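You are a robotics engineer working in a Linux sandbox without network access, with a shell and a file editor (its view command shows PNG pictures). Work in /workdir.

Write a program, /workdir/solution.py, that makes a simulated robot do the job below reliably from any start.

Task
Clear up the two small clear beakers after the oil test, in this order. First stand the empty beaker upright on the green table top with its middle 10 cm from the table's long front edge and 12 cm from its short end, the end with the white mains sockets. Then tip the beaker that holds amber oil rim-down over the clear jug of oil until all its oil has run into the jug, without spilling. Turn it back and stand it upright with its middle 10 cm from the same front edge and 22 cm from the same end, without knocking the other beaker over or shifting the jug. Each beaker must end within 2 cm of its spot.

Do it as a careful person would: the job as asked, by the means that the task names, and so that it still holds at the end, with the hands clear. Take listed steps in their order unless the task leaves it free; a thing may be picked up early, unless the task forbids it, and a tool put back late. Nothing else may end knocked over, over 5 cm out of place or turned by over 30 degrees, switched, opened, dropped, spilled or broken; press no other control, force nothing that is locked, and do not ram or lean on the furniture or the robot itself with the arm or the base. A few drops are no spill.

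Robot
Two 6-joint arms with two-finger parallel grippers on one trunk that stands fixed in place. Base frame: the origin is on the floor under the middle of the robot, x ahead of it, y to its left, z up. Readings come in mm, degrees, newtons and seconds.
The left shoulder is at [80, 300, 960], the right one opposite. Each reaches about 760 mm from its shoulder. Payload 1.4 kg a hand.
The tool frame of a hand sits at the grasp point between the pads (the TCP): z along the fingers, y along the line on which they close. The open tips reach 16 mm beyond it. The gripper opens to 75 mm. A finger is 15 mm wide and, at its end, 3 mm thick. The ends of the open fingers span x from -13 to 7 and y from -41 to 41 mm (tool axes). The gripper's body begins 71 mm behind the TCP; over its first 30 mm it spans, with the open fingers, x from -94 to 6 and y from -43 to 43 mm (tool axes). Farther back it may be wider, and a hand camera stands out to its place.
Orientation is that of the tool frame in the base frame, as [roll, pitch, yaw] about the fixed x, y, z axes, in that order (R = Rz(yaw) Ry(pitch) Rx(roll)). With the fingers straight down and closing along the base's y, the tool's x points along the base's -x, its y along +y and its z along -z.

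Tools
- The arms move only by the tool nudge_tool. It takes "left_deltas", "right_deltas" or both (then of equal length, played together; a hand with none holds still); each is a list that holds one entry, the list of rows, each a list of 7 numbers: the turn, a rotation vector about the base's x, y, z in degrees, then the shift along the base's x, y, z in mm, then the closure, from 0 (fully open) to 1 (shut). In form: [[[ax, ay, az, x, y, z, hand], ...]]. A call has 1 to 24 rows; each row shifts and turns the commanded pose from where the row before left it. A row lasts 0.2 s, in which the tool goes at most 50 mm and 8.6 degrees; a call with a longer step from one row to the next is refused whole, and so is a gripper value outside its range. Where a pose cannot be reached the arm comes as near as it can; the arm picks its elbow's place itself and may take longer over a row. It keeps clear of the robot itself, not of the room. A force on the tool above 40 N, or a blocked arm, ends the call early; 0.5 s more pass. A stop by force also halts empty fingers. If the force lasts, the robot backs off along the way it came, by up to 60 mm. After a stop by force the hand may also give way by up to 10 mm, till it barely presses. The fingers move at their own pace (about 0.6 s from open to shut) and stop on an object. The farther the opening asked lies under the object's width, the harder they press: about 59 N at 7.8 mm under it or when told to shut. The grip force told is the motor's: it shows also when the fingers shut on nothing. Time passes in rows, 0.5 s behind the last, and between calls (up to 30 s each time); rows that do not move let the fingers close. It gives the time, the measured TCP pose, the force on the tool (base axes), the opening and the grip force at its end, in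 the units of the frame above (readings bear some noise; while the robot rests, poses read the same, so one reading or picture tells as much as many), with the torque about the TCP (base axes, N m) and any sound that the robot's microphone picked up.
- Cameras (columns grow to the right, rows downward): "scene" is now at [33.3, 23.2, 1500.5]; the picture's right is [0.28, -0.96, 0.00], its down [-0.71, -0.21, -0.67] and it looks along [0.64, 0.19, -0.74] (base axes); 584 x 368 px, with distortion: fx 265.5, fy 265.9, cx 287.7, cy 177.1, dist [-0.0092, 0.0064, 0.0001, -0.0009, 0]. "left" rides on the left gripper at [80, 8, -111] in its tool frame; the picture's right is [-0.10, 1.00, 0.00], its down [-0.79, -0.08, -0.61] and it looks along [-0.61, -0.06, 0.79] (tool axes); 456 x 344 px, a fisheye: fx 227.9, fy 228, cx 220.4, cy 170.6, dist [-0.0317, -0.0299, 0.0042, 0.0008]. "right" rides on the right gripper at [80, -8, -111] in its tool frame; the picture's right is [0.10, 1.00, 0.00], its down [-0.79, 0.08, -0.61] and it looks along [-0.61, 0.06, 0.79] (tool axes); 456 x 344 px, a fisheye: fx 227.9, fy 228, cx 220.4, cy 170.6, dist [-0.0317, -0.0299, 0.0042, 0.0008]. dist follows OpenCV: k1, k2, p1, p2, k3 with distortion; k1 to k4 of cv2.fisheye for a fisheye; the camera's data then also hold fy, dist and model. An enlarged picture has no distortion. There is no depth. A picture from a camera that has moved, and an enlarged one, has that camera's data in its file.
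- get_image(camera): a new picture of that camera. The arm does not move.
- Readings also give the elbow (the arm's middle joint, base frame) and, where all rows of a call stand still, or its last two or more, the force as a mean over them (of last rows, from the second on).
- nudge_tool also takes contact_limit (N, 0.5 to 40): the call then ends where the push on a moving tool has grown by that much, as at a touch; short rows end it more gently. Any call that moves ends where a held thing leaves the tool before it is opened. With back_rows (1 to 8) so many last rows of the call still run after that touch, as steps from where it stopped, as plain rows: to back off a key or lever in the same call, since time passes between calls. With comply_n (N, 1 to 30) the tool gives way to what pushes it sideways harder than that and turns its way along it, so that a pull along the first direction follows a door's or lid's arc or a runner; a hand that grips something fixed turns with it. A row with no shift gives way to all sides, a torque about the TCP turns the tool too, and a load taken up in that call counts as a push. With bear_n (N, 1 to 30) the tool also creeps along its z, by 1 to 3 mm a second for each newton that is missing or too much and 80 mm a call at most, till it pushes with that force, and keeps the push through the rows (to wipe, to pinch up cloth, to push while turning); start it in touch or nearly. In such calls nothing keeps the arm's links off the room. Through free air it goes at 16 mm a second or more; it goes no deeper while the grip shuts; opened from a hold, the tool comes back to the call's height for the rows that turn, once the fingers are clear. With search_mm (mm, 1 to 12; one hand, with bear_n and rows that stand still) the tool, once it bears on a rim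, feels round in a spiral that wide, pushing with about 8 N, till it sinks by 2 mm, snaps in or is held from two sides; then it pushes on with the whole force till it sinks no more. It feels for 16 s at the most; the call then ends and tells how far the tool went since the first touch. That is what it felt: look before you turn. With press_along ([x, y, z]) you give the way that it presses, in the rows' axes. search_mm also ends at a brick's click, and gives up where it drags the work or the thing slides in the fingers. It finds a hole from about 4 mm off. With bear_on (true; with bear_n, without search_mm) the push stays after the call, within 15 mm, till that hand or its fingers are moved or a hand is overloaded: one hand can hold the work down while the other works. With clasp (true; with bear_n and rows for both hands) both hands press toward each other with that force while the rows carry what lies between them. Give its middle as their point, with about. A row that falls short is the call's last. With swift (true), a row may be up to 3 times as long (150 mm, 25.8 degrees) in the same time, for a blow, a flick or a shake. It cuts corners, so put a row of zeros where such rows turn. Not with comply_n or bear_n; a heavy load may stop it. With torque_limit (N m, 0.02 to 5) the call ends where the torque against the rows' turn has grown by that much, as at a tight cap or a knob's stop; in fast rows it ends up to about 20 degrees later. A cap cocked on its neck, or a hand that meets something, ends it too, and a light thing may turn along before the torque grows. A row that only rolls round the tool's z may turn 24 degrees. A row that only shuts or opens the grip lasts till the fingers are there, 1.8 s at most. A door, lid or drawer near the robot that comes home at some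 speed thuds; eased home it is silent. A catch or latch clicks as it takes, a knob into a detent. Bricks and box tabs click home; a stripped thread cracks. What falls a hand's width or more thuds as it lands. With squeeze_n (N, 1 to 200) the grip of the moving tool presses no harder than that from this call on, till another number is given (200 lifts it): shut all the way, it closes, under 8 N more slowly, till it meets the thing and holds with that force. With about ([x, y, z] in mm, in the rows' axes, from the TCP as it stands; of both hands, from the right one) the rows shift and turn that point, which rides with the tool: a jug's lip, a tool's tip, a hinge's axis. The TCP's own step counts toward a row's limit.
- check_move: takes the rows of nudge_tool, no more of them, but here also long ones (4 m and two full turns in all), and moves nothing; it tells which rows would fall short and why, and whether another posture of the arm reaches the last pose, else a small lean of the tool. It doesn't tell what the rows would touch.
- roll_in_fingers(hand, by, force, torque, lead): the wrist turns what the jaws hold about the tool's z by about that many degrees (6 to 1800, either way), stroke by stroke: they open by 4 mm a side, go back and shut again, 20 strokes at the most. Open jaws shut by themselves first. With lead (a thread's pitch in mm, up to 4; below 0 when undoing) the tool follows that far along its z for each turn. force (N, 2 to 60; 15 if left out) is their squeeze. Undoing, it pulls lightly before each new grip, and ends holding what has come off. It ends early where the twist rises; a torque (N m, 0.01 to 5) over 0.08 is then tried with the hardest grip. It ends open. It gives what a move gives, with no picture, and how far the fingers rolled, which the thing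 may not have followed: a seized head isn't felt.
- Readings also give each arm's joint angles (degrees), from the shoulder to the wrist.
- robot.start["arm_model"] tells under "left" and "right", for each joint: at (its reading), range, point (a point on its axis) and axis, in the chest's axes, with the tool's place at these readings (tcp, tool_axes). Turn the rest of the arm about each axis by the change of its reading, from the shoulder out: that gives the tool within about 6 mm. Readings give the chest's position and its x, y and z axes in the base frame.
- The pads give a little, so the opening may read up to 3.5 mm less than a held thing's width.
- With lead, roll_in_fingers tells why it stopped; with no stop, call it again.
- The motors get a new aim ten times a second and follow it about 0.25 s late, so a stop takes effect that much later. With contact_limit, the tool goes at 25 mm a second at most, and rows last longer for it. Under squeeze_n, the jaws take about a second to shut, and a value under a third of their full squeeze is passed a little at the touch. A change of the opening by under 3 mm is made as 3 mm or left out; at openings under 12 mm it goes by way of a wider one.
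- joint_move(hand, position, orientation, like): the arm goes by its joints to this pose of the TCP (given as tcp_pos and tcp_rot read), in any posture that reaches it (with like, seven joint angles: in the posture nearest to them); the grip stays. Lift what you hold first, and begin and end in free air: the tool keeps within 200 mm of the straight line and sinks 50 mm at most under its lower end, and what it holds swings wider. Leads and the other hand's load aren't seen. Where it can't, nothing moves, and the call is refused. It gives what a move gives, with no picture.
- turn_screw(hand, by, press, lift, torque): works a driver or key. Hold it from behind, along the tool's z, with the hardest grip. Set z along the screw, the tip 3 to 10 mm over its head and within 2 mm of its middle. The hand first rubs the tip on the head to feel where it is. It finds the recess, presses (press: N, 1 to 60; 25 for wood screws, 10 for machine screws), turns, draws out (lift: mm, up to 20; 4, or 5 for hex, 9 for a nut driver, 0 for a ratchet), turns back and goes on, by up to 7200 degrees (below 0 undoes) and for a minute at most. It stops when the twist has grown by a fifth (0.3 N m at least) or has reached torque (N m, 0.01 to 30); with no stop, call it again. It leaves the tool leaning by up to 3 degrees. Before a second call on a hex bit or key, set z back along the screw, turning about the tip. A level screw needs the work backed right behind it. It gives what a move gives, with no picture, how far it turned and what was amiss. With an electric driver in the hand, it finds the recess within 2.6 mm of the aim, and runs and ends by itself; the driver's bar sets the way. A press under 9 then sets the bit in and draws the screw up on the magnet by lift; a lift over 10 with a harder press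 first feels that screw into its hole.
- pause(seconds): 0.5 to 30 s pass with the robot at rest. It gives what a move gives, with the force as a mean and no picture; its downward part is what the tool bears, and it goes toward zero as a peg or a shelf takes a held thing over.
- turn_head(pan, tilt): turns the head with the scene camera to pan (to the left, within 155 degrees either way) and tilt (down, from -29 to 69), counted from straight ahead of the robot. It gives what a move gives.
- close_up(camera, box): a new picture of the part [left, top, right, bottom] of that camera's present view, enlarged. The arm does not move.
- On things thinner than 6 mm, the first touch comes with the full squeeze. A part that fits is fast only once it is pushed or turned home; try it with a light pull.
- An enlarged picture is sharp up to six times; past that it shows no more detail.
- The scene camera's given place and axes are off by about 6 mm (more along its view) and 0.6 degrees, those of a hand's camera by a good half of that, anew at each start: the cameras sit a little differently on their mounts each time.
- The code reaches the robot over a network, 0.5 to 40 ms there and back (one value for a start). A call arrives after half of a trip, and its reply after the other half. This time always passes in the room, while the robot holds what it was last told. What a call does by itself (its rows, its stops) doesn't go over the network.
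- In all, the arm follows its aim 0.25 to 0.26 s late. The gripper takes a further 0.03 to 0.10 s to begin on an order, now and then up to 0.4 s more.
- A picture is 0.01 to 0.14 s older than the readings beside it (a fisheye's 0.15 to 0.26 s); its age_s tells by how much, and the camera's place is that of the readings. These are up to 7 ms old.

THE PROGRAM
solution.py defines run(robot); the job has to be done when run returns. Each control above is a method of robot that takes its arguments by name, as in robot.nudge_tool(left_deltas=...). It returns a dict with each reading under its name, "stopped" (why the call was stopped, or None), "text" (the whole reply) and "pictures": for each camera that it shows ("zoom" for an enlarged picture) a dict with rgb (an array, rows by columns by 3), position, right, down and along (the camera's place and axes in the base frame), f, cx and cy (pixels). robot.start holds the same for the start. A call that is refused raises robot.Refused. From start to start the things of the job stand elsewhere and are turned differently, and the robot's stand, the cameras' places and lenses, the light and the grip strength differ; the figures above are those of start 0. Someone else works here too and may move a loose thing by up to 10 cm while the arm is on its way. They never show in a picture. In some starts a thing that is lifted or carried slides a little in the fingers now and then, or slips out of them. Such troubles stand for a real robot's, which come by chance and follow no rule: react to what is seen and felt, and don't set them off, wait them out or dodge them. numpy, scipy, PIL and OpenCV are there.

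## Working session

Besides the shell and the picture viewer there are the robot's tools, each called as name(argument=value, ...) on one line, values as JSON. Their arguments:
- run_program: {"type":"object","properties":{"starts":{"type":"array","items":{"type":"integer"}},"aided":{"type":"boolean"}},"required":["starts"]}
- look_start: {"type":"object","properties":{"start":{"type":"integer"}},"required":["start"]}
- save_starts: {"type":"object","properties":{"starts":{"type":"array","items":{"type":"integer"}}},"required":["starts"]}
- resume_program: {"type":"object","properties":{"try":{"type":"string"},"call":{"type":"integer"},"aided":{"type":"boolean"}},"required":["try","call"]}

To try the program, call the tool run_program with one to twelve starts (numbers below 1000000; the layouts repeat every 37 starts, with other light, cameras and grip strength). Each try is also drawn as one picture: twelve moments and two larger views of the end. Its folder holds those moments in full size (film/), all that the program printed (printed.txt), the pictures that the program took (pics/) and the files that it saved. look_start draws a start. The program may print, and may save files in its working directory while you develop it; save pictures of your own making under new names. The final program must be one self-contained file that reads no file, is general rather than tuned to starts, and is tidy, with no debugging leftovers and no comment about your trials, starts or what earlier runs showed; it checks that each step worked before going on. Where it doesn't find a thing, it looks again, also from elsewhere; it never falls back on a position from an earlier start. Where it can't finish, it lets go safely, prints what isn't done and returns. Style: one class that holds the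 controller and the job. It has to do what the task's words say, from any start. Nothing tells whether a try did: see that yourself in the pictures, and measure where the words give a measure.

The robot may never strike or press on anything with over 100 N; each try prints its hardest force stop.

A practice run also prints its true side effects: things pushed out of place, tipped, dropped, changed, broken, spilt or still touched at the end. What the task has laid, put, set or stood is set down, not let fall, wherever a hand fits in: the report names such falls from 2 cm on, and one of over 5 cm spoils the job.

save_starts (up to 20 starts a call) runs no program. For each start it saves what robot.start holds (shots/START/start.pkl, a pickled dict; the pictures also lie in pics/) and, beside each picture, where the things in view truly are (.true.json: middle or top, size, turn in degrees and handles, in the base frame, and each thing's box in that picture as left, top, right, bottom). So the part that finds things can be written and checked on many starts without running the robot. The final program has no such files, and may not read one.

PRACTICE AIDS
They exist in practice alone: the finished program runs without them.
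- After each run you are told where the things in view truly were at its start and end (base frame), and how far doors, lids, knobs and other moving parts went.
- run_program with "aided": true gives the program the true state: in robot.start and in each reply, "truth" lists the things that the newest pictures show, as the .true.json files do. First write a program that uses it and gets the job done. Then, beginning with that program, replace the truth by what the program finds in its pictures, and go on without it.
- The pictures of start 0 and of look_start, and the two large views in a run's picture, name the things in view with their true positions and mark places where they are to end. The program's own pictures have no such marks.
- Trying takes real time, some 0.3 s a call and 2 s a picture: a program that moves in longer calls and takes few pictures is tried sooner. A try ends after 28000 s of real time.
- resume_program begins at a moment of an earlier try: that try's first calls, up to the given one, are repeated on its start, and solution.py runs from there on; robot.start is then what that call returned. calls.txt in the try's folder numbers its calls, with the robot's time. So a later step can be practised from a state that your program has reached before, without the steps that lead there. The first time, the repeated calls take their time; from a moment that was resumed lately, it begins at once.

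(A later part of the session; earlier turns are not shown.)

```bash
cd /workdir; cat src/a_head.py src/b_move.py src/c_see.py
```

```text
"""Stand the empty beaker on its spot, pour the other one into the jug and stand it beside the first.

Lengths are in mm, angles in degrees.  A thing's place is the middle of its foot.  A hand's stance is
(x, y, z, heading, slant): the fingers point along the heading and down by the slant, and close level.
"""
import itertools

import cv2
import numpy as np
from scipy.interpolate import interp1d
from scipy.ndimage import map_coordinates
from scipy.spatial.transform import Rotation, Slerp

UP = np.array([0.0, 0.0, 1.0])
SIDE = {"left": 1, "right": -1}

TABLE_HEIGHT = 800.0
EMPTY, OILED = "empty beaker", "oil beaker"
SPOTS = {EMPTY: (120.0, 100.0), OILED: (220.0, 100.0)}  # from the end, from the front
FREE_STRIP = (900.0, 285.0)  # along the front edge, and back to the instruments
INSTRUMENT_HEIGHT = 90.0

BEAKER = (33.5, 35.8, 78.0)  # foot radius, rim radius, height
BEAKER_FOOT, BEAKER_WALL = 32.5, 35.0  # radii as a hand's camera shows them from near
JUG = (49.0, 60.0, 145.0)
JUG_OIL = (46.5, 47.5, 39.0)
HANDLE = ((64, 134), (80, 133), (92, 126), (97, 110), (96, 90), (95.5, 70), (95, 50), (94, 35))  # radius, height
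JUG_PARTS = ((0, 60), (96, 12), (76, 12), (-54, 20))  # body, handle and spout: toward the handle, radius
SURE = 0.65  # match of an outline from which a thing counts as found

GRIP_HEIGHT = 53.0
GRIP_SLANT = 30.0
SQUEEZE = 30.0
CARRY_HEIGHT = 28.0
SPOT_TOLERANCE = 11.0
APPROACH = ((100.0, 60.0), (62.0, 10.0), (36.0, 0.0), (22.0, 0.0))  # behind and above the grip
OVER_ALL = 1010.0
PARKED = (200.0, 560.0, 1040.0, 60.0, 50.0)
POUR_TILTS = (115.0, 150.0)  # least and most
BRIMMING_TILT = 58.0  # no oil runs out before it
POUR_STRETCHES = ((0, 28), (0, 25), (12, 20), (28, 15))  # for ever farther jugs: the aim's shift, the gap over the rim
LIP_SHORT = 12.0  # of the jug's middle
DRAIN_SECONDS = 10.0
BEARABLE = 1.6  # strain
MOST_STEPS = 14

# The left arm: its root, its links, its wrist in the tool frame, and the ranges of its joints after the first.
ARM_ROOT = (60.0, 300.0, 960.0)
LINKS = (20.0, 264.0, 252.2, 74.0)
FOREARM_KINK = 13.76
WRIST = (-44.2, 0.0, -166.3)
JOINT_RANGES = ((-88, 118), (0, 175), (-88, 88), (-88, 88), (-118, 118))
DECK = (155.0, 845.0)  # front and top of the trunk's deck

# Balls (x, y, z, radius) in the tool frame that cover the open hand, its wrist and its camera.
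HAND = np.array([(x, side * y, z, 2) for side in (1, -1) for x, y, z in (
    (4, 39, 14), (4, 43, -10), (4, 50, -30), (4, 60, -52), (4, 60, -66), (4, 42, -85), (-8, 39, 14),
    (-28, 41, -10), (-48, 46, -30), (-25, 60, -58), (-55, 60, -58), (-92, 55, -52), (-92, 55, -66),
    (-92, 42, -100))] + [(4, 0, -72, 2), (-92, 0, -66, 2), (-44, 0, -110, 32), (-44, 0, -166, 52),
                         (15, 0, -120, 8), (40, 0, -120, 8), (63, 0, -120, 8), (88, 0, -120, 14)], float)


def unit(vector):
    return vector / np.linalg.norm(vector, axis=-1, keepdims=True)


def level(heading):
    """The level unit vector with that heading."""
    angle = np.radians(heading)
    return np.stack([np.cos(angle), np.sin(angle), np.zeros_like(angle)], -1)


def grid(*ranges):
    """All combinations of values about zero, each given as (greatest, step)."""
    values = [step * np.arange(-(most // step), most // step + 1) for most, step in ranges]
    return np.stack(np.meshgrid(*values, indexing="ij"), -1).reshape(-1, len(ranges))


def turn(vector):
    """Rotation matrices of rotation vectors."""
    vector = np.asarray(vector, float)
    return Rotation.from_rotvec(vector.reshape(-1, 3), degrees=True).as_matrix().reshape(vector.shape + (3,))


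def turn_between(old, new):
    return Rotation.from_matrix(new @ old.T).as_rotvec(degrees=True)


def stance_pose(stance):
    """The tool's places and axes (as columns) in these stances."""
    stance = np.asarray(stance, float)
    slant = np.radians(stance[..., 4:5])
    across = level(stance[..., 3] + 90)
    along = np.cos(slant) * level(stance[..., 3]) - np.sin(slant) * UP
    return stance[..., :3], np.stack([np.cross(across, along), across, along], -1)


def beaker_frame(axis):
    """Ahead, sideways and up (as rows, in the tool frame) for a beaker with that axis between the fingers."""
    ahead = unit(np.cross((0, 1, 0), axis))
    return np.array([ahead, np.cross(axis, ahead), axis])


def project(picture, points):
    """Pixels of these points; a lens's slight distortion is left out, enlarged pictures have none."""
    offset = points - picture["position"]
    flat = np.stack([offset @ picture["right"], offset @ picture["down"]], -1)
    depth = (offset @ picture["along"])[..., None]
    if picture.get("model") == "fisheye":
        radius = np.linalg.norm(flat, axis=-1, keepdims=True) + 1e-9
        flat = flat / radius * np.arctan2(radius, depth)
    else:
        flat = flat / np.maximum(depth, 1.0)
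    return picture["f"] * flat + (picture["cx"], picture["cy"])


def sample(image, pixels, outside=0.0):
    return map_coordinates(image, [pixels[..., 1], pixels[..., 0]], order=1, cval=outside)


def shades(picture, blur=1.0):
    """Clear plastic shows as paleness against the green top, oil as amber."""
    smooth = cv2.GaussianBlur(picture["rgb"].astype(np.float32), (0, 0), blur) + 8
    red, green, blue = np.log(smooth).transpose(2, 0, 1)
    return {"pale": (red + blue) / 2 - green, "amber": red - blue, "red": red - green,
            "light": (red + green + blue) / 3, "green": smooth[..., 1] - (smooth[..., 0] + smooth[..., 2]) / 2}


def outline(eye, foot, shape, axis=UP, count=16):
    """Points round a vessel's outline as seen from the eye (foot, side, rim, side), and their tangents."""
    low, high, height = shape
    sight = eye - foot
    rise = (sight * axis).sum(-1, keepdims=True)
    toward = sight - rise * axis
    span = np.linalg.norm(toward, axis=-1, keepdims=True)
    toward = toward / span
    across = np.cross(axis, toward)
    half = np.arccos(np.clip((low + (high - low) / height * rise) / span, -1, 1))
    part = (np.arange(count) + 0.5) / count
    near, far, edge = half * (2 * part - 1), half + 2 * (np.pi - half) * part, half + 0 * part
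    angle = np.concatenate([np.where(rise > 0, near, far[..., ::-1]), edge,
                            np.where(rise > height, far, near[..., ::-1]), -edge], -1)[..., None]
    up = np.concatenate([0 * part, part, 0 * part + 1, part[::-1]])[:, None]
    spoke = np.cos(angle) * toward[..., None, :] + np.sin(angle) * across[..., None, :]
    axis = axis[..., None, :]
    points = foot[..., None, :] + (low + (high - low) * up) * spoke + height * up * axis
    tangents = np.where((up == 0) | (up == 1), np.cross(axis, spoke), axis + (high - low) / height * spoke)
    return points, tangents


def outward(picture, points, tangents, inside):
    """Pixels of these edge points, and the edge's normals in the picture that lead away from inside."""
    pixels = project(picture, points)
    normals = unit(project(picture, points + tangents) - pixels)[..., ::-1] * (1, -1)
    away = ((pixels - project(picture, inside)) * normals).sum(-1, keepdims=True)
    return pixels, np.where(away < 0, -normals, normals)


def edge_sensor(image, faint):
    """A function that tells, from -1 to 1, how surely the image falls off at pixels along normals."""
    slope = -np.stack(np.gradient(image))
    down, across = slope / np.sqrt((slope ** 2).sum(0) + faint ** 2)
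    return lambda pixels, normals: sample(across, pixels) * normals[..., 0] + sample(down, pixels) * normals[..., 1]


def wall_sensor(picture, distance):
    """The same for the outermost edge of a clear wall that far away: it pales the green top and dims glare."""
    scale = picture["f"] / distance
    shade = shades(picture, 0.4 * scale)
    red = np.clip(shade["red"] - np.percentile(shade["red"], 25), -0.1, 0.3)
    glare = np.maximum(shade["light"] - np.median(shade["light"][red < 0]), 0)

    def sense(pixels, normals):
        senses = []
        for image, faint, outside in ((red, 0.03, 0.3), (-glare, 0.06, -0.2)):
            inner, outer, beyond = (sample(image, pixels + scale * mm * normals, outside) for mm in (-0.6, 0.6, 4.5))
            outermost = (beyond < outside) / (1 + (np.maximum(outer - beyond, 0) / 0.1) ** 2)
            senses.append(outermost * (inner - outer) / np.hypot(inner - outer, faint))
        return np.maximum(*senses)

    return sense


def fit_edges(picture, sense, model, guess, doubt, reaches):
    """Adjusts a model (values -> points, tangents, inside) to the edges sensed within so many pixels of it.

    Returns the values and, for each point, whether it lies on an edge.
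    """
    values = guess = np.asarray(guess, float)
    stiffness = np.diag(np.broadcast_to(2.0 / np.asarray(doubt), guess.shape) ** 2)
    for reach in reaches:
        pixels, normals = outward(picture, *model(values))
        offsets = np.arange(-reach, reach + 0.1, 0.25)
        falls = sense(pixels + offsets[:, None, None] * normals, normals)
        best = falls.argmax(0)
        clear = np.clip(falls.max(0), 0, 1) * (np.abs(offsets[best]) < reach)
        slopes = np.array([((project(picture, model(values + nudge)[0]) - pixels) * normals).sum(1)
                           for nudge in np.eye(len(values))])
        change = np.zeros(len(values))
        for scale in np.geomspace(reach, reach / 3, 8):
            weighted = slopes * clear ** 2 / (1 + ((change @ slopes - offsets[best]) / scale) ** 2) ** 2
            change = np.linalg.solve(weighted @ slopes.T + stiffness,
                                     weighted @ offsets[best] + stiffness @ (guess - values))
        values = values + change
    return values, (clear > 0.45) & (np.abs(change @ slopes - offsets[best]) < 0.6 * reach)


class BeakerJob:
    """The controller of both arms and the job that they do."""

    class Setback(Exception):
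        """A step did not work; the hands are cleared, the table is looked over and it is tried anew."""

    def __init__(self, robot):
        self.robot, self.state = robot, robot.start
        self.closure = dict.fromkeys(SIDE, 0.0)
        self.offset = {hand: np.zeros(3) for hand in SIDE}  # an arm's readings less the head camera's measure
        self.trim = {hand: np.eye(3) for hand in SIDE}  # a tool's read axes in its true ones
        self.eyes = {hand: self.hand_camera(hand) for hand in SIDE}
        self.eye_quality = dict.fromkeys(SIDE, 0.0)
        self.view = self.gaze = self.corner = self.edges = self.handle = None
        self.places, self.in_sight = {}, set()
        self.poor_views = []  # directions along which a hand's camera sees badly
        self.holder = self.held = self.grasp = None  # the grasp is the beaker's foot and axis in the tool frame
        self.oil_left, self.pours = True, 0
        self.settings = dict.fromkeys(SPOTS, 0)

    # ---------------------------------------------------------------- moving

    def reading(self, hand):
        angles = self.state[hand + "_tcp_rot"]
        return np.array(self.state[hand + "_tcp_pos"]), Rotation.from_euler("xyz", angles, degrees=True).as_matrix()

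    def pose(self, hand):
        """The tool's place and axes, corrected by what its camera has seen."""
        place, axes = self.reading(hand)
        return place - self.offset[hand], axes @ self.trim[hand].T

    def stance(self, hand):
        place, axes = self.pose(hand)
        heading = np.degrees(np.arctan2(-axes[0, 1], axes[1, 1]))
        return np.r_[place, heading, np.degrees(np.arctan2(-axes[2, 2], axes[:, 2] @ level(heading)))]

    def gripping(self, hand):
        return self.closure[hand] > 0 and 55 < self.state[hand + "_opening"] < 73.5

    def nudge(self, hand, rows, **options):
        """Plays rows (turn, shift) and checks that the arm ran free and still holds what it held."""
        rows = [[*map(float, row), self.closure[hand]] for row in rows]
        self.state = self.robot.nudge_tool(**{hand + "_deltas": [rows]}, **options)
        if hand == self.holder and not self.gripping(hand):
            self.places[self.held] = self.held_foot() * (1, 1, 0) + TABLE_HEIGHT * UP
            self.holder = None
            raise self.Setback(f"the {self.held} slipped out of the fingers")
        if self.state["stopped"]:
            raise self.Setback(f"the {hand} arm was stopped: {self.state['stopped']}")

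    def follow(self, hand, places, axes, pace=1.0):
        """Takes the tool through these poses; pace 1 is 150 mm or 30 degrees a second."""
        place, turned = self.pose(hand)
        places, turns = np.vstack([place, places]), Rotation.from_matrix([turned, *axes])
        angles = np.degrees((turns[1:] * turns[:-1].inv()).magnitude())
        lengths = np.maximum(np.linalg.norm(np.diff(places, axis=0), axis=1) / 30, angles / 6) / pace + 1e-6
        marks = np.r_[0, np.cumsum(lengths)]
        times = np.linspace(0, marks[-1], int(marks[-1]) + 2)
        places, turns = interp1d(marks, places, axis=0)(times), Slerp(marks, turns)(times)
        rows = np.c_[(turns[1:] * turns[:-1].inv()).as_rotvec(degrees=True), np.diff(places, axis=0)]
        for part in np.array_split(np.arange(len(rows)), len(rows) // 23 + 1):
            place, turned = self.pose(hand)
            lag = np.r_[turn_between(turned, turns[int(part[0])].as_matrix()), places[part[0]] - place]
            if np.linalg.norm(lag[3:]) > 50 or np.linalg.norm(lag[:3]) > 20:
                raise self.Setback(f"the {hand} arm did not follow its path")
            self.nudge(hand, [*(rows[part] + lag / len(part)), np.zeros(6)])

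    def reach(self, hand, place, axes, sideways=2.0, tries=4):
        """Goes straight to a pose, and on by what friction leaves of the way."""
        for _ in range(tries):
            here, turned = self.pose(hand)
            miss = place - here
            if abs(miss @ axes[:, 1]) < sideways and np.linalg.norm(miss) < 3 * sideways and \
                    np.linalg.norm(turn_between(turned, axes)) < 2:
                break
            self.follow(hand, [place], [axes], 0.4)
        if np.linalg.norm(place - self.pose(hand)[0]) > 15:
            raise self.Setback(f"the {hand} hand did not get where it should")

    def set_fingers(self, hand, closure):
        self.closure[hand] = closure
        self.nudge(hand, np.zeros((7, 6)), squeeze_n=SQUEEZE)

    def held_foot(self):
        place, axes = self.pose(self.holder)
        return place + axes @ self.grasp[0]

    # ---------------------------------------------------------------- the head's camera

    def on_table(self, along, back):
        """The place that far from the table's end and from its front edge."""
        return self.corner + np.multiply.outer(along, self.edges[0]) + np.multiply.outer(back, self.edges[1])

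    def from_edges(self, places):
        return (places - self.corner) @ np.linalg.pinv(self.edges)

    def enlarge(self, camera, view, points, margin):
        """An enlarged picture of the part of that camera's view which holds these points."""
        pixels = project(view, np.reshape(points, (-1, 3)))
        size = np.array(view["rgb"].shape[1::-1])
        low = np.clip(pixels.min(0) - margin, 0, size - 40)
        high = np.clip(pixels.max(0) + margin, low + 40, size)
        return self.robot.close_up(camera=camera, box=[int(value) for value in (*low, *high)])["pictures"]["zoom"]

    def aim_head(self, pan, tilt):
        self.state = self.robot.turn_head(pan=float(pan), tilt=float(tilt))
        self.view = self.robot.get_image(camera="scene")["pictures"]["scene"]

    def overview(self):
        """A picture of the strip along the table's front edge."""
        strip = self.on_table(*np.meshgrid((-50, FREE_STRIP[0]), (-50, FREE_STRIP[1])))
        return self.enlarge("scene", self.view, [strip, strip + BEAKER[2] * UP], 4)

    def rough_corner(self):
        """Takes the near corner of the green top from the head's plain view; tells whether there is one."""
        pale = shades(self.view)["pale"]
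        grey, green = np.percentile(pale, (65, 4))
        cell, origin = 5.0, np.array([0.0, -1200.0])
        ground = np.stack(np.meshgrid(np.arange(0, 1700, cell), np.arange(-1200, 1200, cell), TABLE_HEIGHT), -1)
        mask = sample(pale, project(self.view, ground[:, :, 0])) < (grey + green) / 2
        mask = cv2.morphologyEx(mask.astype(np.uint8), cv2.MORPH_OPEN, np.ones((9, 9), np.uint8))
        shapes = cv2.findContours(mask, cv2.RETR_EXTERNAL, cv2.CHAIN_APPROX_NONE)[0]
        shapes = [shape for shape in shapes if cv2.contourArea(shape) * cell ** 2 > 1e5]
        if not shapes:
            return False
        border = origin + cell * np.concatenate(shapes)[:, 0]
        choices = []
        for heading in np.arange(0.0, 360.0):
            edges = level(np.array([heading, heading - 90]))
            spread = border @ edges[:, :2].T
            least = np.percentile(spread, 2, axis=0)
            close = (spread - least).max(1) < 600
            support = (np.abs(spread[close] - least) < 9).sum(0).min()
            corner = least @ edges + TABLE_HEIGHT * UP
            if least[1] > 0 and support > 25:
                choices.append((support - np.linalg.norm(least) / 5, corner, edges))
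        if choices:
            _, self.corner, self.edges = max(choices, key=lambda choice: choice[0])
        return bool(choices)

    def exact_corner(self, picture):
        """Fits the top's front edge and end in an enlarged picture; tells whether both are there."""
        green = shades(picture, 0.8)["green"]
        stations, depths = np.arange(40.0, 440.0, 4.0), np.arange(55.0, -45.0, -0.5)
        lines = []
        for edge, inward in (self.edges, self.edges[::-1]):
            ground = self.corner + stations[:, None, None] * edge + depths[:, None] * inward
            profiles = sample(green, project(picture, ground), np.nan).reshape(-1, 5, len(depths)).mean(1)
            falls = np.nan_to_num((profiles[:, :-10] - profiles[:, 10:]) / np.nanpercentile(profiles, 80))
            found = []
            for station, fall in zip(stations.reshape(-1, 5).mean(1), falls):
                first = np.argmax(fall > max(0.2, 0.45 * fall.max()))
                if fall[first] > 0.2:
                    found.append((station, depths[first + 5 + fall[first:first + 10].argmax()]))
            if len(found) < 8:
                return False
            along, depth = np.transpose(found)
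            tries = [np.polyfit(along[[a, b]], depth[[a, b]], 1) for a, b in itertools.combinations(range(len(along)), 2)]
            agree = max((np.abs(np.polyval(line, along) - depth) < 1.5 for line in tries), key=np.sum)
            if agree.sum() < 8:
                return False
            slope, shift = np.polyfit(along[agree], depth[agree], 1)
            lines.append((self.corner + shift * inward, unit(edge + slope * inward)))
        edges = np.array([direction for _, direction in lines])
        if abs(edges[0] @ edges[1]) > 0.06:
            return False
        self.corner = lines[0][0] + edges[0] * ((lines[1][0] - lines[0][0]) @ np.linalg.pinv(edges))[0]
        self.edges = edges
        return True

    def find_table(self):
        for pan, tilt in ((0, 50), (-20, 55), (20, 45), (-45, 55), (45, 50)):
            self.aim_head(pan, tilt)
            if self.rough_corner() and self.exact_corner(self.overview()):
                sight = unit(self.on_table(FREE_STRIP[0] / 2, FREE_STRIP[1] / 2) - self.view["position"])
                self.gaze = np.degrees([np.arctan2(sight[1], sight[0]) / 2, np.arcsin(-sight[2])])
                self.poor_views.append(self.edges[0])  # the window's glare lies along the table
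                return
        raise self.Setback("the table's corner was not found")

    def vessels(self, picture, image, shape, faint):
        """Places on the free strip where the image shows such a vessel, with how well its outline matches."""
        places = self.on_table(*np.meshgrid(np.arange(20, FREE_STRIP[0], 3.0), np.arange(20, FREE_STRIP[1], 3.0)))
        eye, middle = picture["position"], shape[2] / 2 * UP
        edges = outward(picture, *outline(eye, places, shape, count=8), places[..., None, :] + middle)
        match = edge_sensor(cv2.GaussianBlur(image, (0, 0), 1.0), faint)(*edges).mean(-1)
        sense = edge_sensor(image, 2 * faint)

        def model(spot):
            foot = np.r_[spot, TABLE_HEIGHT]
            return *outline(eye, foot, shape), foot + middle

        found = []
        while len(found) < 5 and match.max() > 0.4:
            place = places[np.unravel_index(match.argmax(), match.shape)]
            spot = fit_edges(picture, sense, model, place[:2], 10.0, (3, 2))[0]
            found.append((np.r_[spot, TABLE_HEIGHT], match.max()))
            match[np.linalg.norm(places - place, axis=-1) < 1.6 * shape[0]] = 0
        return found

    @staticmethod
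    def disc(picture, image, middle, radius):
        """The image's values over a level disc."""
        rings = np.multiply.outer(radius * np.sqrt(np.linspace(0.05, 1, 6)), level(np.arange(0.0, 360.0, 15.0)))
        return sample(image, project(picture, middle + rings.reshape(-1, 3)))

    def sightings(self):
        """What may be the jug and what may be a beaker, best first, and the picture that shows them."""
        picture = self.overview()
        shade = shades(picture)
        jugs = self.vessels(picture, np.minimum(shade["amber"], 0.7), JUG_OIL, 0.03)
        return jugs, self.vessels(picture, shade["pale"], BEAKER, 0.006), picture

    def find_handle(self):
        """Sees which way the jug's handle points, by the thin lines along its two sides."""
        headings = np.arange(0.0, 360.0)
        curve = interp1d(range(len(HANDLE)), HANDLE, axis=0)(np.linspace(0, len(HANDLE) - 1, 22))
        points = self.places["jug"] + curve[:, :1] * level(headings)[:, None] + curve[:, 1:] * UP
        picture = self.enlarge("scene", self.view, points, 5)
        sense = edge_sensor(shades(picture)["light"], 0.012)
        tangents = np.gradient(points, axis=1)
        across = unit(np.cross(tangents, points - picture["position"]))
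        half = np.hypot(5, 8.7 * (across * level(headings + 90)[:, None]).sum(-1, keepdims=True))
        lines = np.abs([[sense(*outward(picture, points + side * (half + slack) * across, tangents, points))
                         for slack in np.linspace(-2, 2, 6)] for side in (1, -1)])
        match = lines.max(1).min(0).mean(1)
        if self.handle is None or match.max() > SURE + 0.1:
            self.handle = level(headings[match.argmax()])

    def survey(self):
        """With the arms parked, finds the jug and both beakers, and sees which one holds oil."""
        for pan, tilt in (self.gaze, self.gaze + (15, -6), self.gaze + (-15, 6)):
            self.aim_head(pan, tilt)
            if not self.exact_corner(self.overview()):
                continue
            jugs, beakers, picture = self.sightings()
            jugs = [place for place, match in jugs if match > SURE]
            beakers = [place for place, match in beakers
                       if match > SURE and jugs and np.linalg.norm(place - jugs[0]) > JUG[0] + BEAKER[0]][:2]
            if len(beakers) == 2:
                break
        else:
            raise self.Setback("the jug and two upright beakers were not found")
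        amber = shades(picture)["amber"]
        oil = [(self.disc(picture, amber, place + 8 * UP, 24) > 0.25).mean() for place in beakers]
        if max(oil) > 0.4 or not self.places:
            swap = oil[0] > oil[1]
        else:
            apart = np.linalg.norm(np.array(beakers)[:, None] - [self.places[EMPTY], self.places[OILED]], axis=-1)
            swap = apart[0, 1] ** 2 + apart[1, 0] ** 2 < apart[0, 0] ** 2 + apart[1, 1] ** 2
        self.places = {"jug": jugs[0], EMPTY: beakers[int(swap)], OILED: beakers[1 - int(swap)]}
        self.oil_left = bool(max(oil) > 0.4 or not self.pours)
        self.find_handle()

    def hidden(self, place, radius):
        """Whether an arm may stand between the head's camera and a thing at that place."""
        eye = self.view["position"]
        sight = unit(place + 30 * UP - eye)
        for hand, side in SIDE.items():
            tool, axes = self.pose(hand)
            joints = [tool + axes @ WRIST, self.state[hand + "_elbow"], np.multiply(ARM_ROOT, (1, side, 1))]
            arm = interp1d(range(3), joints, axis=0)(np.linspace(0, 2, 15))
            middles, radii = np.vstack([tool + HAND[:, :3] @ axes.T, arm]), np.r_[HAND[:, 3] + 10, np.full(15, 50)]
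            if (np.linalg.norm(np.cross(middles - eye, sight), axis=1) < radii + radius).any():
                return True
        return False

    def anything_moved(self):
        """Looks past the arms at the things on the table, and notes the new places of those that were moved."""
        jugs, beakers, _ = self.sightings()
        moved, self.in_sight = False, set()
        for name, place in self.places.items():
            seen, radius = (jugs, JUG[0]) if name == "jug" else (beakers, BEAKER[0])
            if any(np.linalg.norm(spot - place) < 10 for spot, _ in seen):
                self.in_sight.add(name)
            if name in self.in_sight or self.holder and name == self.held:
                continue
            others = [other for key, other in self.places.items() if key != name]
            new = [spot for spot, match in seen if match > SURE and np.linalg.norm(spot - place) < 140
                   and np.linalg.norm(np.subtract(others, spot), axis=1).min() > 2 * BEAKER[0]]
            if new:
                self.places[name] = new[0]
                if name == "jug":
                    self.find_handle()
            moved |= bool(new) or not self.hidden(place, radius)
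        return moved
```

```bash
cd /workdir; cat src/d_hand.py src/e_plan.py
```

```text
    # ---------------------------------------------------------------- the hands' cameras

    def hand_camera(self, hand):
        """That hand's camera in its tool frame."""
        picture, (place, axes) = self.robot.start["pictures"][hand], self.reading(hand)
        camera = {name: unit(picture[name] @ axes) for name in ("right", "down", "along")}
        return {**picture, **camera, "position": (picture["position"] - place) @ axes}

    def hand_picture(self, hand, points, margin):
        """An enlarged picture of these points, with its camera in the tool frame."""
        eye = self.eyes[hand]
        picture = self.enlarge(hand, eye, points, margin)
        return {**picture, **{name: eye[name] for name in ("position", "right", "down", "along")}}

    def adjust_eye(self, hand):
        """Finds how the camera sits on its mount from where it shows the edges of the open fingers."""
        z = np.linspace(8.0, -40.0, 17)
        inner = np.stack([0.7 * z + 0.0005 * z ** 2 - 17.0, 0 * z + 37.5, z], -1)
        outer = np.stack([0 * z + 6.0, 42.9 - 0.2 * z + 0.0042 * z ** 2, z], -1)
        edges = np.array([inner, outer, inner * (1, -1, 1), outer * (1, -1, 1)])
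        points, inside = edges.reshape(-1, 3), edges[[1, 0, 3, 2]].reshape(-1, 3)
        tangents = np.gradient(edges, axis=1).reshape(-1, 3)
        picture = self.hand_picture(hand, points, 20)
        sense = edge_sensor(-shades(picture)["light"], 0.06)
        shifts = grid((14, 1.75), (8, 1.0), (15, 3.0))[:, None]
        match = sense(*outward(picture, points + shifts, tangents, inside + shifts)).mean(-1)
        shift, seen = fit_edges(picture, sense, lambda shift: (points + shift, tangents, inside + shift),
                                shifts[match.argmax(), 0], 10.0, (4, 2.5))
        if seen.mean() > max(self.eye_quality[hand], 0.4):
            self.eye_quality[hand] = seen.mean()
            self.eyes[hand]["position"] = self.eyes[hand]["position"] - shift

    def sight_beaker(self, hand, foot, axis, doubt):
        """The foot and axis of a beaker in the tool frame, or None.

        They are sought within doubt of those given: ahead, sideways and up, and leaning ahead and sideways.
        """
        eye, frame, doubt = self.eyes[hand]["position"], beaker_frame(axis), np.array(doubt, float)
        pivot = foot + GRIP_HEIGHT * axis

        def placed(values):
            leaning = unit(axis + np.tan(np.radians(values[..., 3:])) @ frame[:2])
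            return pivot + values[..., :3] @ frame - GRIP_HEIGHT * leaning, leaning

        def model(values, count=20):
            foot, axis = placed(values)
            base = outline(eye, foot, (BEAKER_FOOT, BEAKER_FOOT, 1), axis, count + 2)
            wall = outline(eye, foot + 7 * axis, (BEAKER_WALL, BEAKER_WALL, 30), axis, count)
            sides = np.r_[count:2 * count, 3 * count:4 * count]
            points, tangents = (np.concatenate([low[..., 1:count + 1, :], high[..., sides, :]], -2)
                                for low, high in zip(base, wall))
            return points, tangents, (foot + 20 * axis)[..., None, :]

        def best(choices, count):
            return choices[(sense(*outward(picture, *model(choices, count))) @ np.repeat((2, 1, 1), count)).argmax()]

        steps = np.maximum(doubt / (6, 28, 28, 1e3, 1e3), (3, 1, 1, 6, 6))
        choices = grid(*zip(doubt, steps))
        picture = self.hand_picture(hand, model(choices[::7], 3)[0], 12)
        sense = wall_sensor(picture, np.linalg.norm(foot - eye))
        guess = best(choices, 6)
        guess = best(guess + grid(*zip(np.minimum(doubt, steps), steps / 2.01)) * (1, 1, 1, 0.5, 0.5), 12)
        values, seen = fit_edges(picture, sense, model, guess, np.minimum(doubt, 5), (7, 4, 3))
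        base, one_side, other_side = seen.reshape(3, -1).mean(1)
        return placed(values) if base > 0.6 and base + one_side + other_side > 1 else None

    def locate_hand(self, hand, name, doubt):
        """Corrects the hand's pose by where its camera shows a beaker that stands on the table."""
        place, axes = self.pose(hand)
        sighted = self.sight_beaker(hand, (self.places[name] - place) @ axes, UP @ axes, (doubt, doubt, doubt, 2, 2))
        plausible = np.inf if name in self.in_sight else 20 + 8 * len(self.poor_views)
        if sighted is None or np.linalg.norm((place + axes @ sighted[0] - self.places[name])[:2]) > plausible:
            self.poor_views.append(level(self.stance(hand)[3]))
            raise self.Setback(f"the hand's camera does not show the {name} where it should be")
        foot, axis = sighted
        axes = turn(np.degrees(np.cross(axes @ axis, UP))) @ axes
        read_place, read_axes = self.reading(hand)
        self.trim[hand] = axes.T @ read_axes
        self.offset[hand] = read_place + axes @ foot - self.places[name]

    def check_grasp(self):
        """Sees how the beaker sits in the fingers now."""
        self.grasp = self.sight_beaker(self.holder, *self.grasp, (9, 0.5, 20, 24, 0.3)) or self.grasp

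    # ---------------------------------------------------------------- planning

    def leeway(self, hand, places, axes):
        """Degrees that the tightest joint has left in these poses; 2 mm of stretch count as one."""
        x, y, z = np.moveaxis(axes @ self.trim[hand], -1, 0)
        wrist = places + self.offset[hand] + WRIST[0] * x + WRIST[2] * z - np.multiply(ARM_ROOT, (1, SIDE[hand], 1))
        out = unit(wrist * (1, 1, 0))
        across = np.cross(UP, out)
        swing = (z * across).sum(-1)
        link = unit(z - swing[..., None] * across)
        pitch = np.arctan2((link * out).sum(-1), link[..., 2]) % (2 * np.pi)
        normal = np.cross(link, across)
        roll = np.arctan2((normal * y).sum(-1), -(normal * x).sum(-1))
        shoulder_offset, upper, fore, last = LINKS
        far = (wrist * out).sum(-1) - shoulder_offset - last * np.sin(pitch)
        high = wrist[..., 2] - last * np.cos(pitch)
        span = np.hypot(far, high)
        elbow = np.arccos(np.clip((span ** 2 - upper ** 2 - fore ** 2) / (2 * upper * fore), -1, 1))
        shoulder = np.arctan2(far, high) - np.arctan2(fore * np.sin(elbow), upper + fore * np.cos(elbow))
        elbow += np.radians(FOREARM_KINK)
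        joints = np.degrees([shoulder, elbow, pitch - shoulder - elbow, np.arcsin(np.clip(swing, -1, 1)), roll])
        spare = [np.minimum(joint - low, high - joint) for joint, (low, high) in zip(joints, JOINT_RANGES)]
        return np.min([*spare, (upper + fore - span) / 2], axis=0)

    @staticmethod
    def balls(grasp):
        """The balls that cover the hand and the beaker in it."""
        if grasp is None:
            return HAND
        foot, axis = grasp
        ring = BEAKER[1] * level(np.arange(0.0, 360.0, 30.0)) @ beaker_frame(axis)
        points = np.vstack([foot + ring, foot + ring + BEAKER[2] * axis])
        return np.vstack([HAND, np.c_[points, np.ones(len(points))]])

    def obstacles(self, target):
        """Upright cylinders (middle, radius, top, gap to keep); huge ones stand for straight edges."""
        huge = 1e5
        cylinders = [((DECK[0] - huge, 0), huge, DECK[1], 4)]
        cylinders += [((ARM_ROOT[0], side * ARM_ROOT[1]), 55, ARM_ROOT[2] + 40, 4) for side in SIDE.values()]
        if self.corner is not None:
            cylinders.append((self.on_table(400, FREE_STRIP[1] + huge), huge, TABLE_HEIGHT + INSTRUMENT_HEIGHT, 4))
        for name, place in self.places.items():
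            if name == "jug":
                cylinders += [(place + out * self.handle, radius, TABLE_HEIGHT + JUG[2], 8) for out, radius in JUG_PARTS]
            elif name != target:
                cylinders.append((place, BEAKER[1], TABLE_HEIGHT + BEAKER[2], 6))
        return cylinders

    def strain(self, hand, stances, target=None, grasp=None):
        """How tight these stances are for the joints and for the things round the hand; 1 is just bearable."""
        places, axes = stance_pose(stances)
        balls = self.balls(grasp)
        middles = places[..., None, :] + balls[:, :3] @ np.swapaxes(axes, -1, -2)
        shortfalls = [2 * (3 - self.leeway(hand, places, axes))]
        for middle, radius, top, gap in self.obstacles(target):
            beside = np.hypot(middles[..., 0] - middle[0], middles[..., 1] - middle[1]) - radius
            above = middles[..., 2] - top
            apart = np.where(np.minimum(beside, above) > 0, np.hypot(beside, above), np.maximum(beside, above))
            shortfalls.append(gap - (apart - balls[:, 3]).min(-1))
        return np.exp(np.minimum(shortfalls, 200) / 10).sum(0)

    @staticmethod
    def stance_at(place, heading, back=0.0, up=0.0):
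        """The stance that far behind and above the one in which a beaker at that place is gripped."""
        tool = place + (GRIP_HEIGHT + up) * UP - back * level(heading)
        rest = np.broadcast_arrays(heading, GRIP_SLANT, tool[..., 0])[:2]
        return np.concatenate([tool, np.stack(rest, -1)], -1)

    def best_heading(self, hand, name, place):
        """The strain and heading of the easiest way in to that beaker at that place (or at each of many)."""
        headings = np.arange(-100.0, 101.0, 5.0)
        way = [self.stance_at(place[..., None, :], headings, back, up) for back, up in (*APPROACH, (0, 0))]
        strain = self.strain(hand, np.array(way), name).max(0) + 0.03 * (headings / 60) ** 2
        dazzle = sum(0.6 * np.exp(7 * (level(headings) @ view - 1)) for view in self.poor_views)
        choice = (strain + dazzle + 100 * (strain > BEARABLE)).argmin(-1)
        return (strain + np.minimum(dazzle, 0.5)).min(-1), headings[choice]

    def route(self, hand, goal):
        """Stances that lead to the goal: an empty hand goes over everything, a beaker round it, low over the table."""
        start, loaded = self.stance(hand), hand == self.holder
        sides = grid((150, 50), (150, 50), (0, 1), (30, 30), (0, 1))
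        vias = np.vstack([start, goal, (start + goal) / 2 + sides])
        heights = [(start[2], goal[2])] * loaded + [(TABLE_HEIGHT + 120 + GRIP_HEIGHT,) * 2] * loaded
        ways = np.array([[start, start, via, via, goal, goal] for via in vias])
        ways = np.repeat(ways[None], len(heights) + 1, axis=0)
        ways[:, :, 1:5, 2] = np.repeat([*heights, (max(OVER_ALL, start[2]), max(OVER_ALL, goal[2]))], 2, 1)[:, None]
        ways = ways.reshape(-1, 6, 5)
        steps = interp1d(np.arange(6), ways, axis=1)(np.r_[0:1:0.5, 1:2:0.125, 2:3:0.25, 3:4:0.125, 4:5.1:0.5])
        strain = self.strain(hand, steps, self.held if loaded else None, self.grasp if loaded else None)
        lengths = np.linalg.norm(np.diff(steps, axis=1), axis=-1)
        cost = strain.max(1) + strain.mean(1) + lengths.sum(1) / 3000
        if loaded:
            cost += (lengths * (steps[:, 1:, 2] > TABLE_HEIGHT + 100)).sum(1) / 1000
            cost += np.exp((45 - self.from_edges(steps[..., :3]).min((1, 2))) / 15)
        return ways[cost.argmin(), 1:]

    def travel(self, hand, goal):
        self.follow(hand, *stance_pose(self.route(hand, goal)), 0.6 if hand == self.holder else 1.2)

    def free_place(self, name):
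        """A place off the spots where both hands can set that beaker down and take it up."""
        places = self.on_table(*np.meshgrid(np.arange(70, 600, 30.0), np.arange(70, 220, 30.0))).reshape(-1, 3)
        others = [place for other, place in self.places.items() if other != name]
        others += [self.on_table(*spot) for spot in SPOTS.values()]
        cost = sum(self.best_heading(hand, name, places)[0] for hand in SIDE)
        cost += sum(np.exp((100 - np.linalg.norm(places - other, axis=1)) / 15) for other in others)
        return places[(cost + np.linalg.norm(places - self.places[name], axis=1) / 2000).argmin()]

    def tipping(self, hand, grasp, side, stretch, tilts, headings):
        """Poses (by tilt and heading) that tip the beaker over the part of its rim which lies that far to the side."""
        foot, axis = grasp
        nearer, gap = POUR_STRETCHES[stretch]
        upright, balls = beaker_frame(axis), self.balls(grasp)
        lip = foot + BEAKER[2] * axis + BEAKER[1] * level(side) @ upright
        axes = turn(np.outer(headings, UP)) @ (turn(np.outer(tilts, (0, 1, 0))) @ turn(-side * UP) @ upright)[:, None]
        homeward = unit((np.multiply(ARM_ROOT, (1, SIDE[hand], 1)) - self.places["jug"]) * (1, 1, 0))
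        nearer += min(stretch, 2) * 45 * np.clip(1 - tilts / BRIMMING_TILT, 0, 1)
        places = nearer[:, None, None] * homeward - LIP_SHORT * level(headings) - axes @ lip
        middles = places[..., None, :] + balls[:, :3] @ np.swapaxes(axes, -1, -2)
        beside = np.min([np.linalg.norm(middles[..., :2] - out * self.handle[:2], axis=-1) - radius
                         for out, radius in JUG_PARTS], 0) - balls[:, 3] - gap
        places[..., 2] += JUG[2] + gap + (balls[:, 3] - middles[..., 2] - np.maximum(beside, 0)).max(-1)
        return self.places["jug"] + places, axes

    def pour_plans(self, hand, grasp):
        """Ways to tip a beaker so held over the jug, best first: the cost, and a pose for every 5 degrees."""
        tilts, headings = np.arange(0.0, POUR_TILTS[1] + 1, 5.0), np.arange(-180.0, 180.0, 3.0)
        swerves, plans = np.arange(-4, 5), []
        for stretch in range(len(POUR_STRETCHES)):
            for side in np.outer((45, 60) if stretch < 2 else (60, 66), (1, -1)).flat:
                places, axes = self.tipping(hand, grasp, side, stretch, tilts, headings)
                strain = np.exp(np.minimum(3 - self.leeway(hand, places, axes), 100) / 4)
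                costs, choices = [strain[0] + abs(side) / 200 + (abs(side) > 60) + stretch ** 2 / 2], []
                for row in strain[1:]:
                    options = np.array([np.roll(costs[-1], swerve) + 0.007 * swerve ** 2 for swerve in swerves])
                    choices.append(swerves[options.argmin(0)])
                    costs.append(options.min(0) + row / 3)
                costs = np.array(costs) + np.interp(tilts, (0, *POUR_TILTS), (300, 3, 0))[:, None]
                last, heading = np.unravel_index(costs.argmin(), costs.shape)
                path = [heading]
                for choice in choices[:last][::-1]:
                    path.insert(0, (path[0] - choice[path[0]]) % len(headings))
                path = np.arange(last + 1), path
                if strain[path].max() < 3 * BEARABLE and tilts[last] >= POUR_TILTS[0]:
                    plans.append((costs.min(), places[path], axes[path]))
        return sorted(plans, key=lambda plan: plan[0])
```

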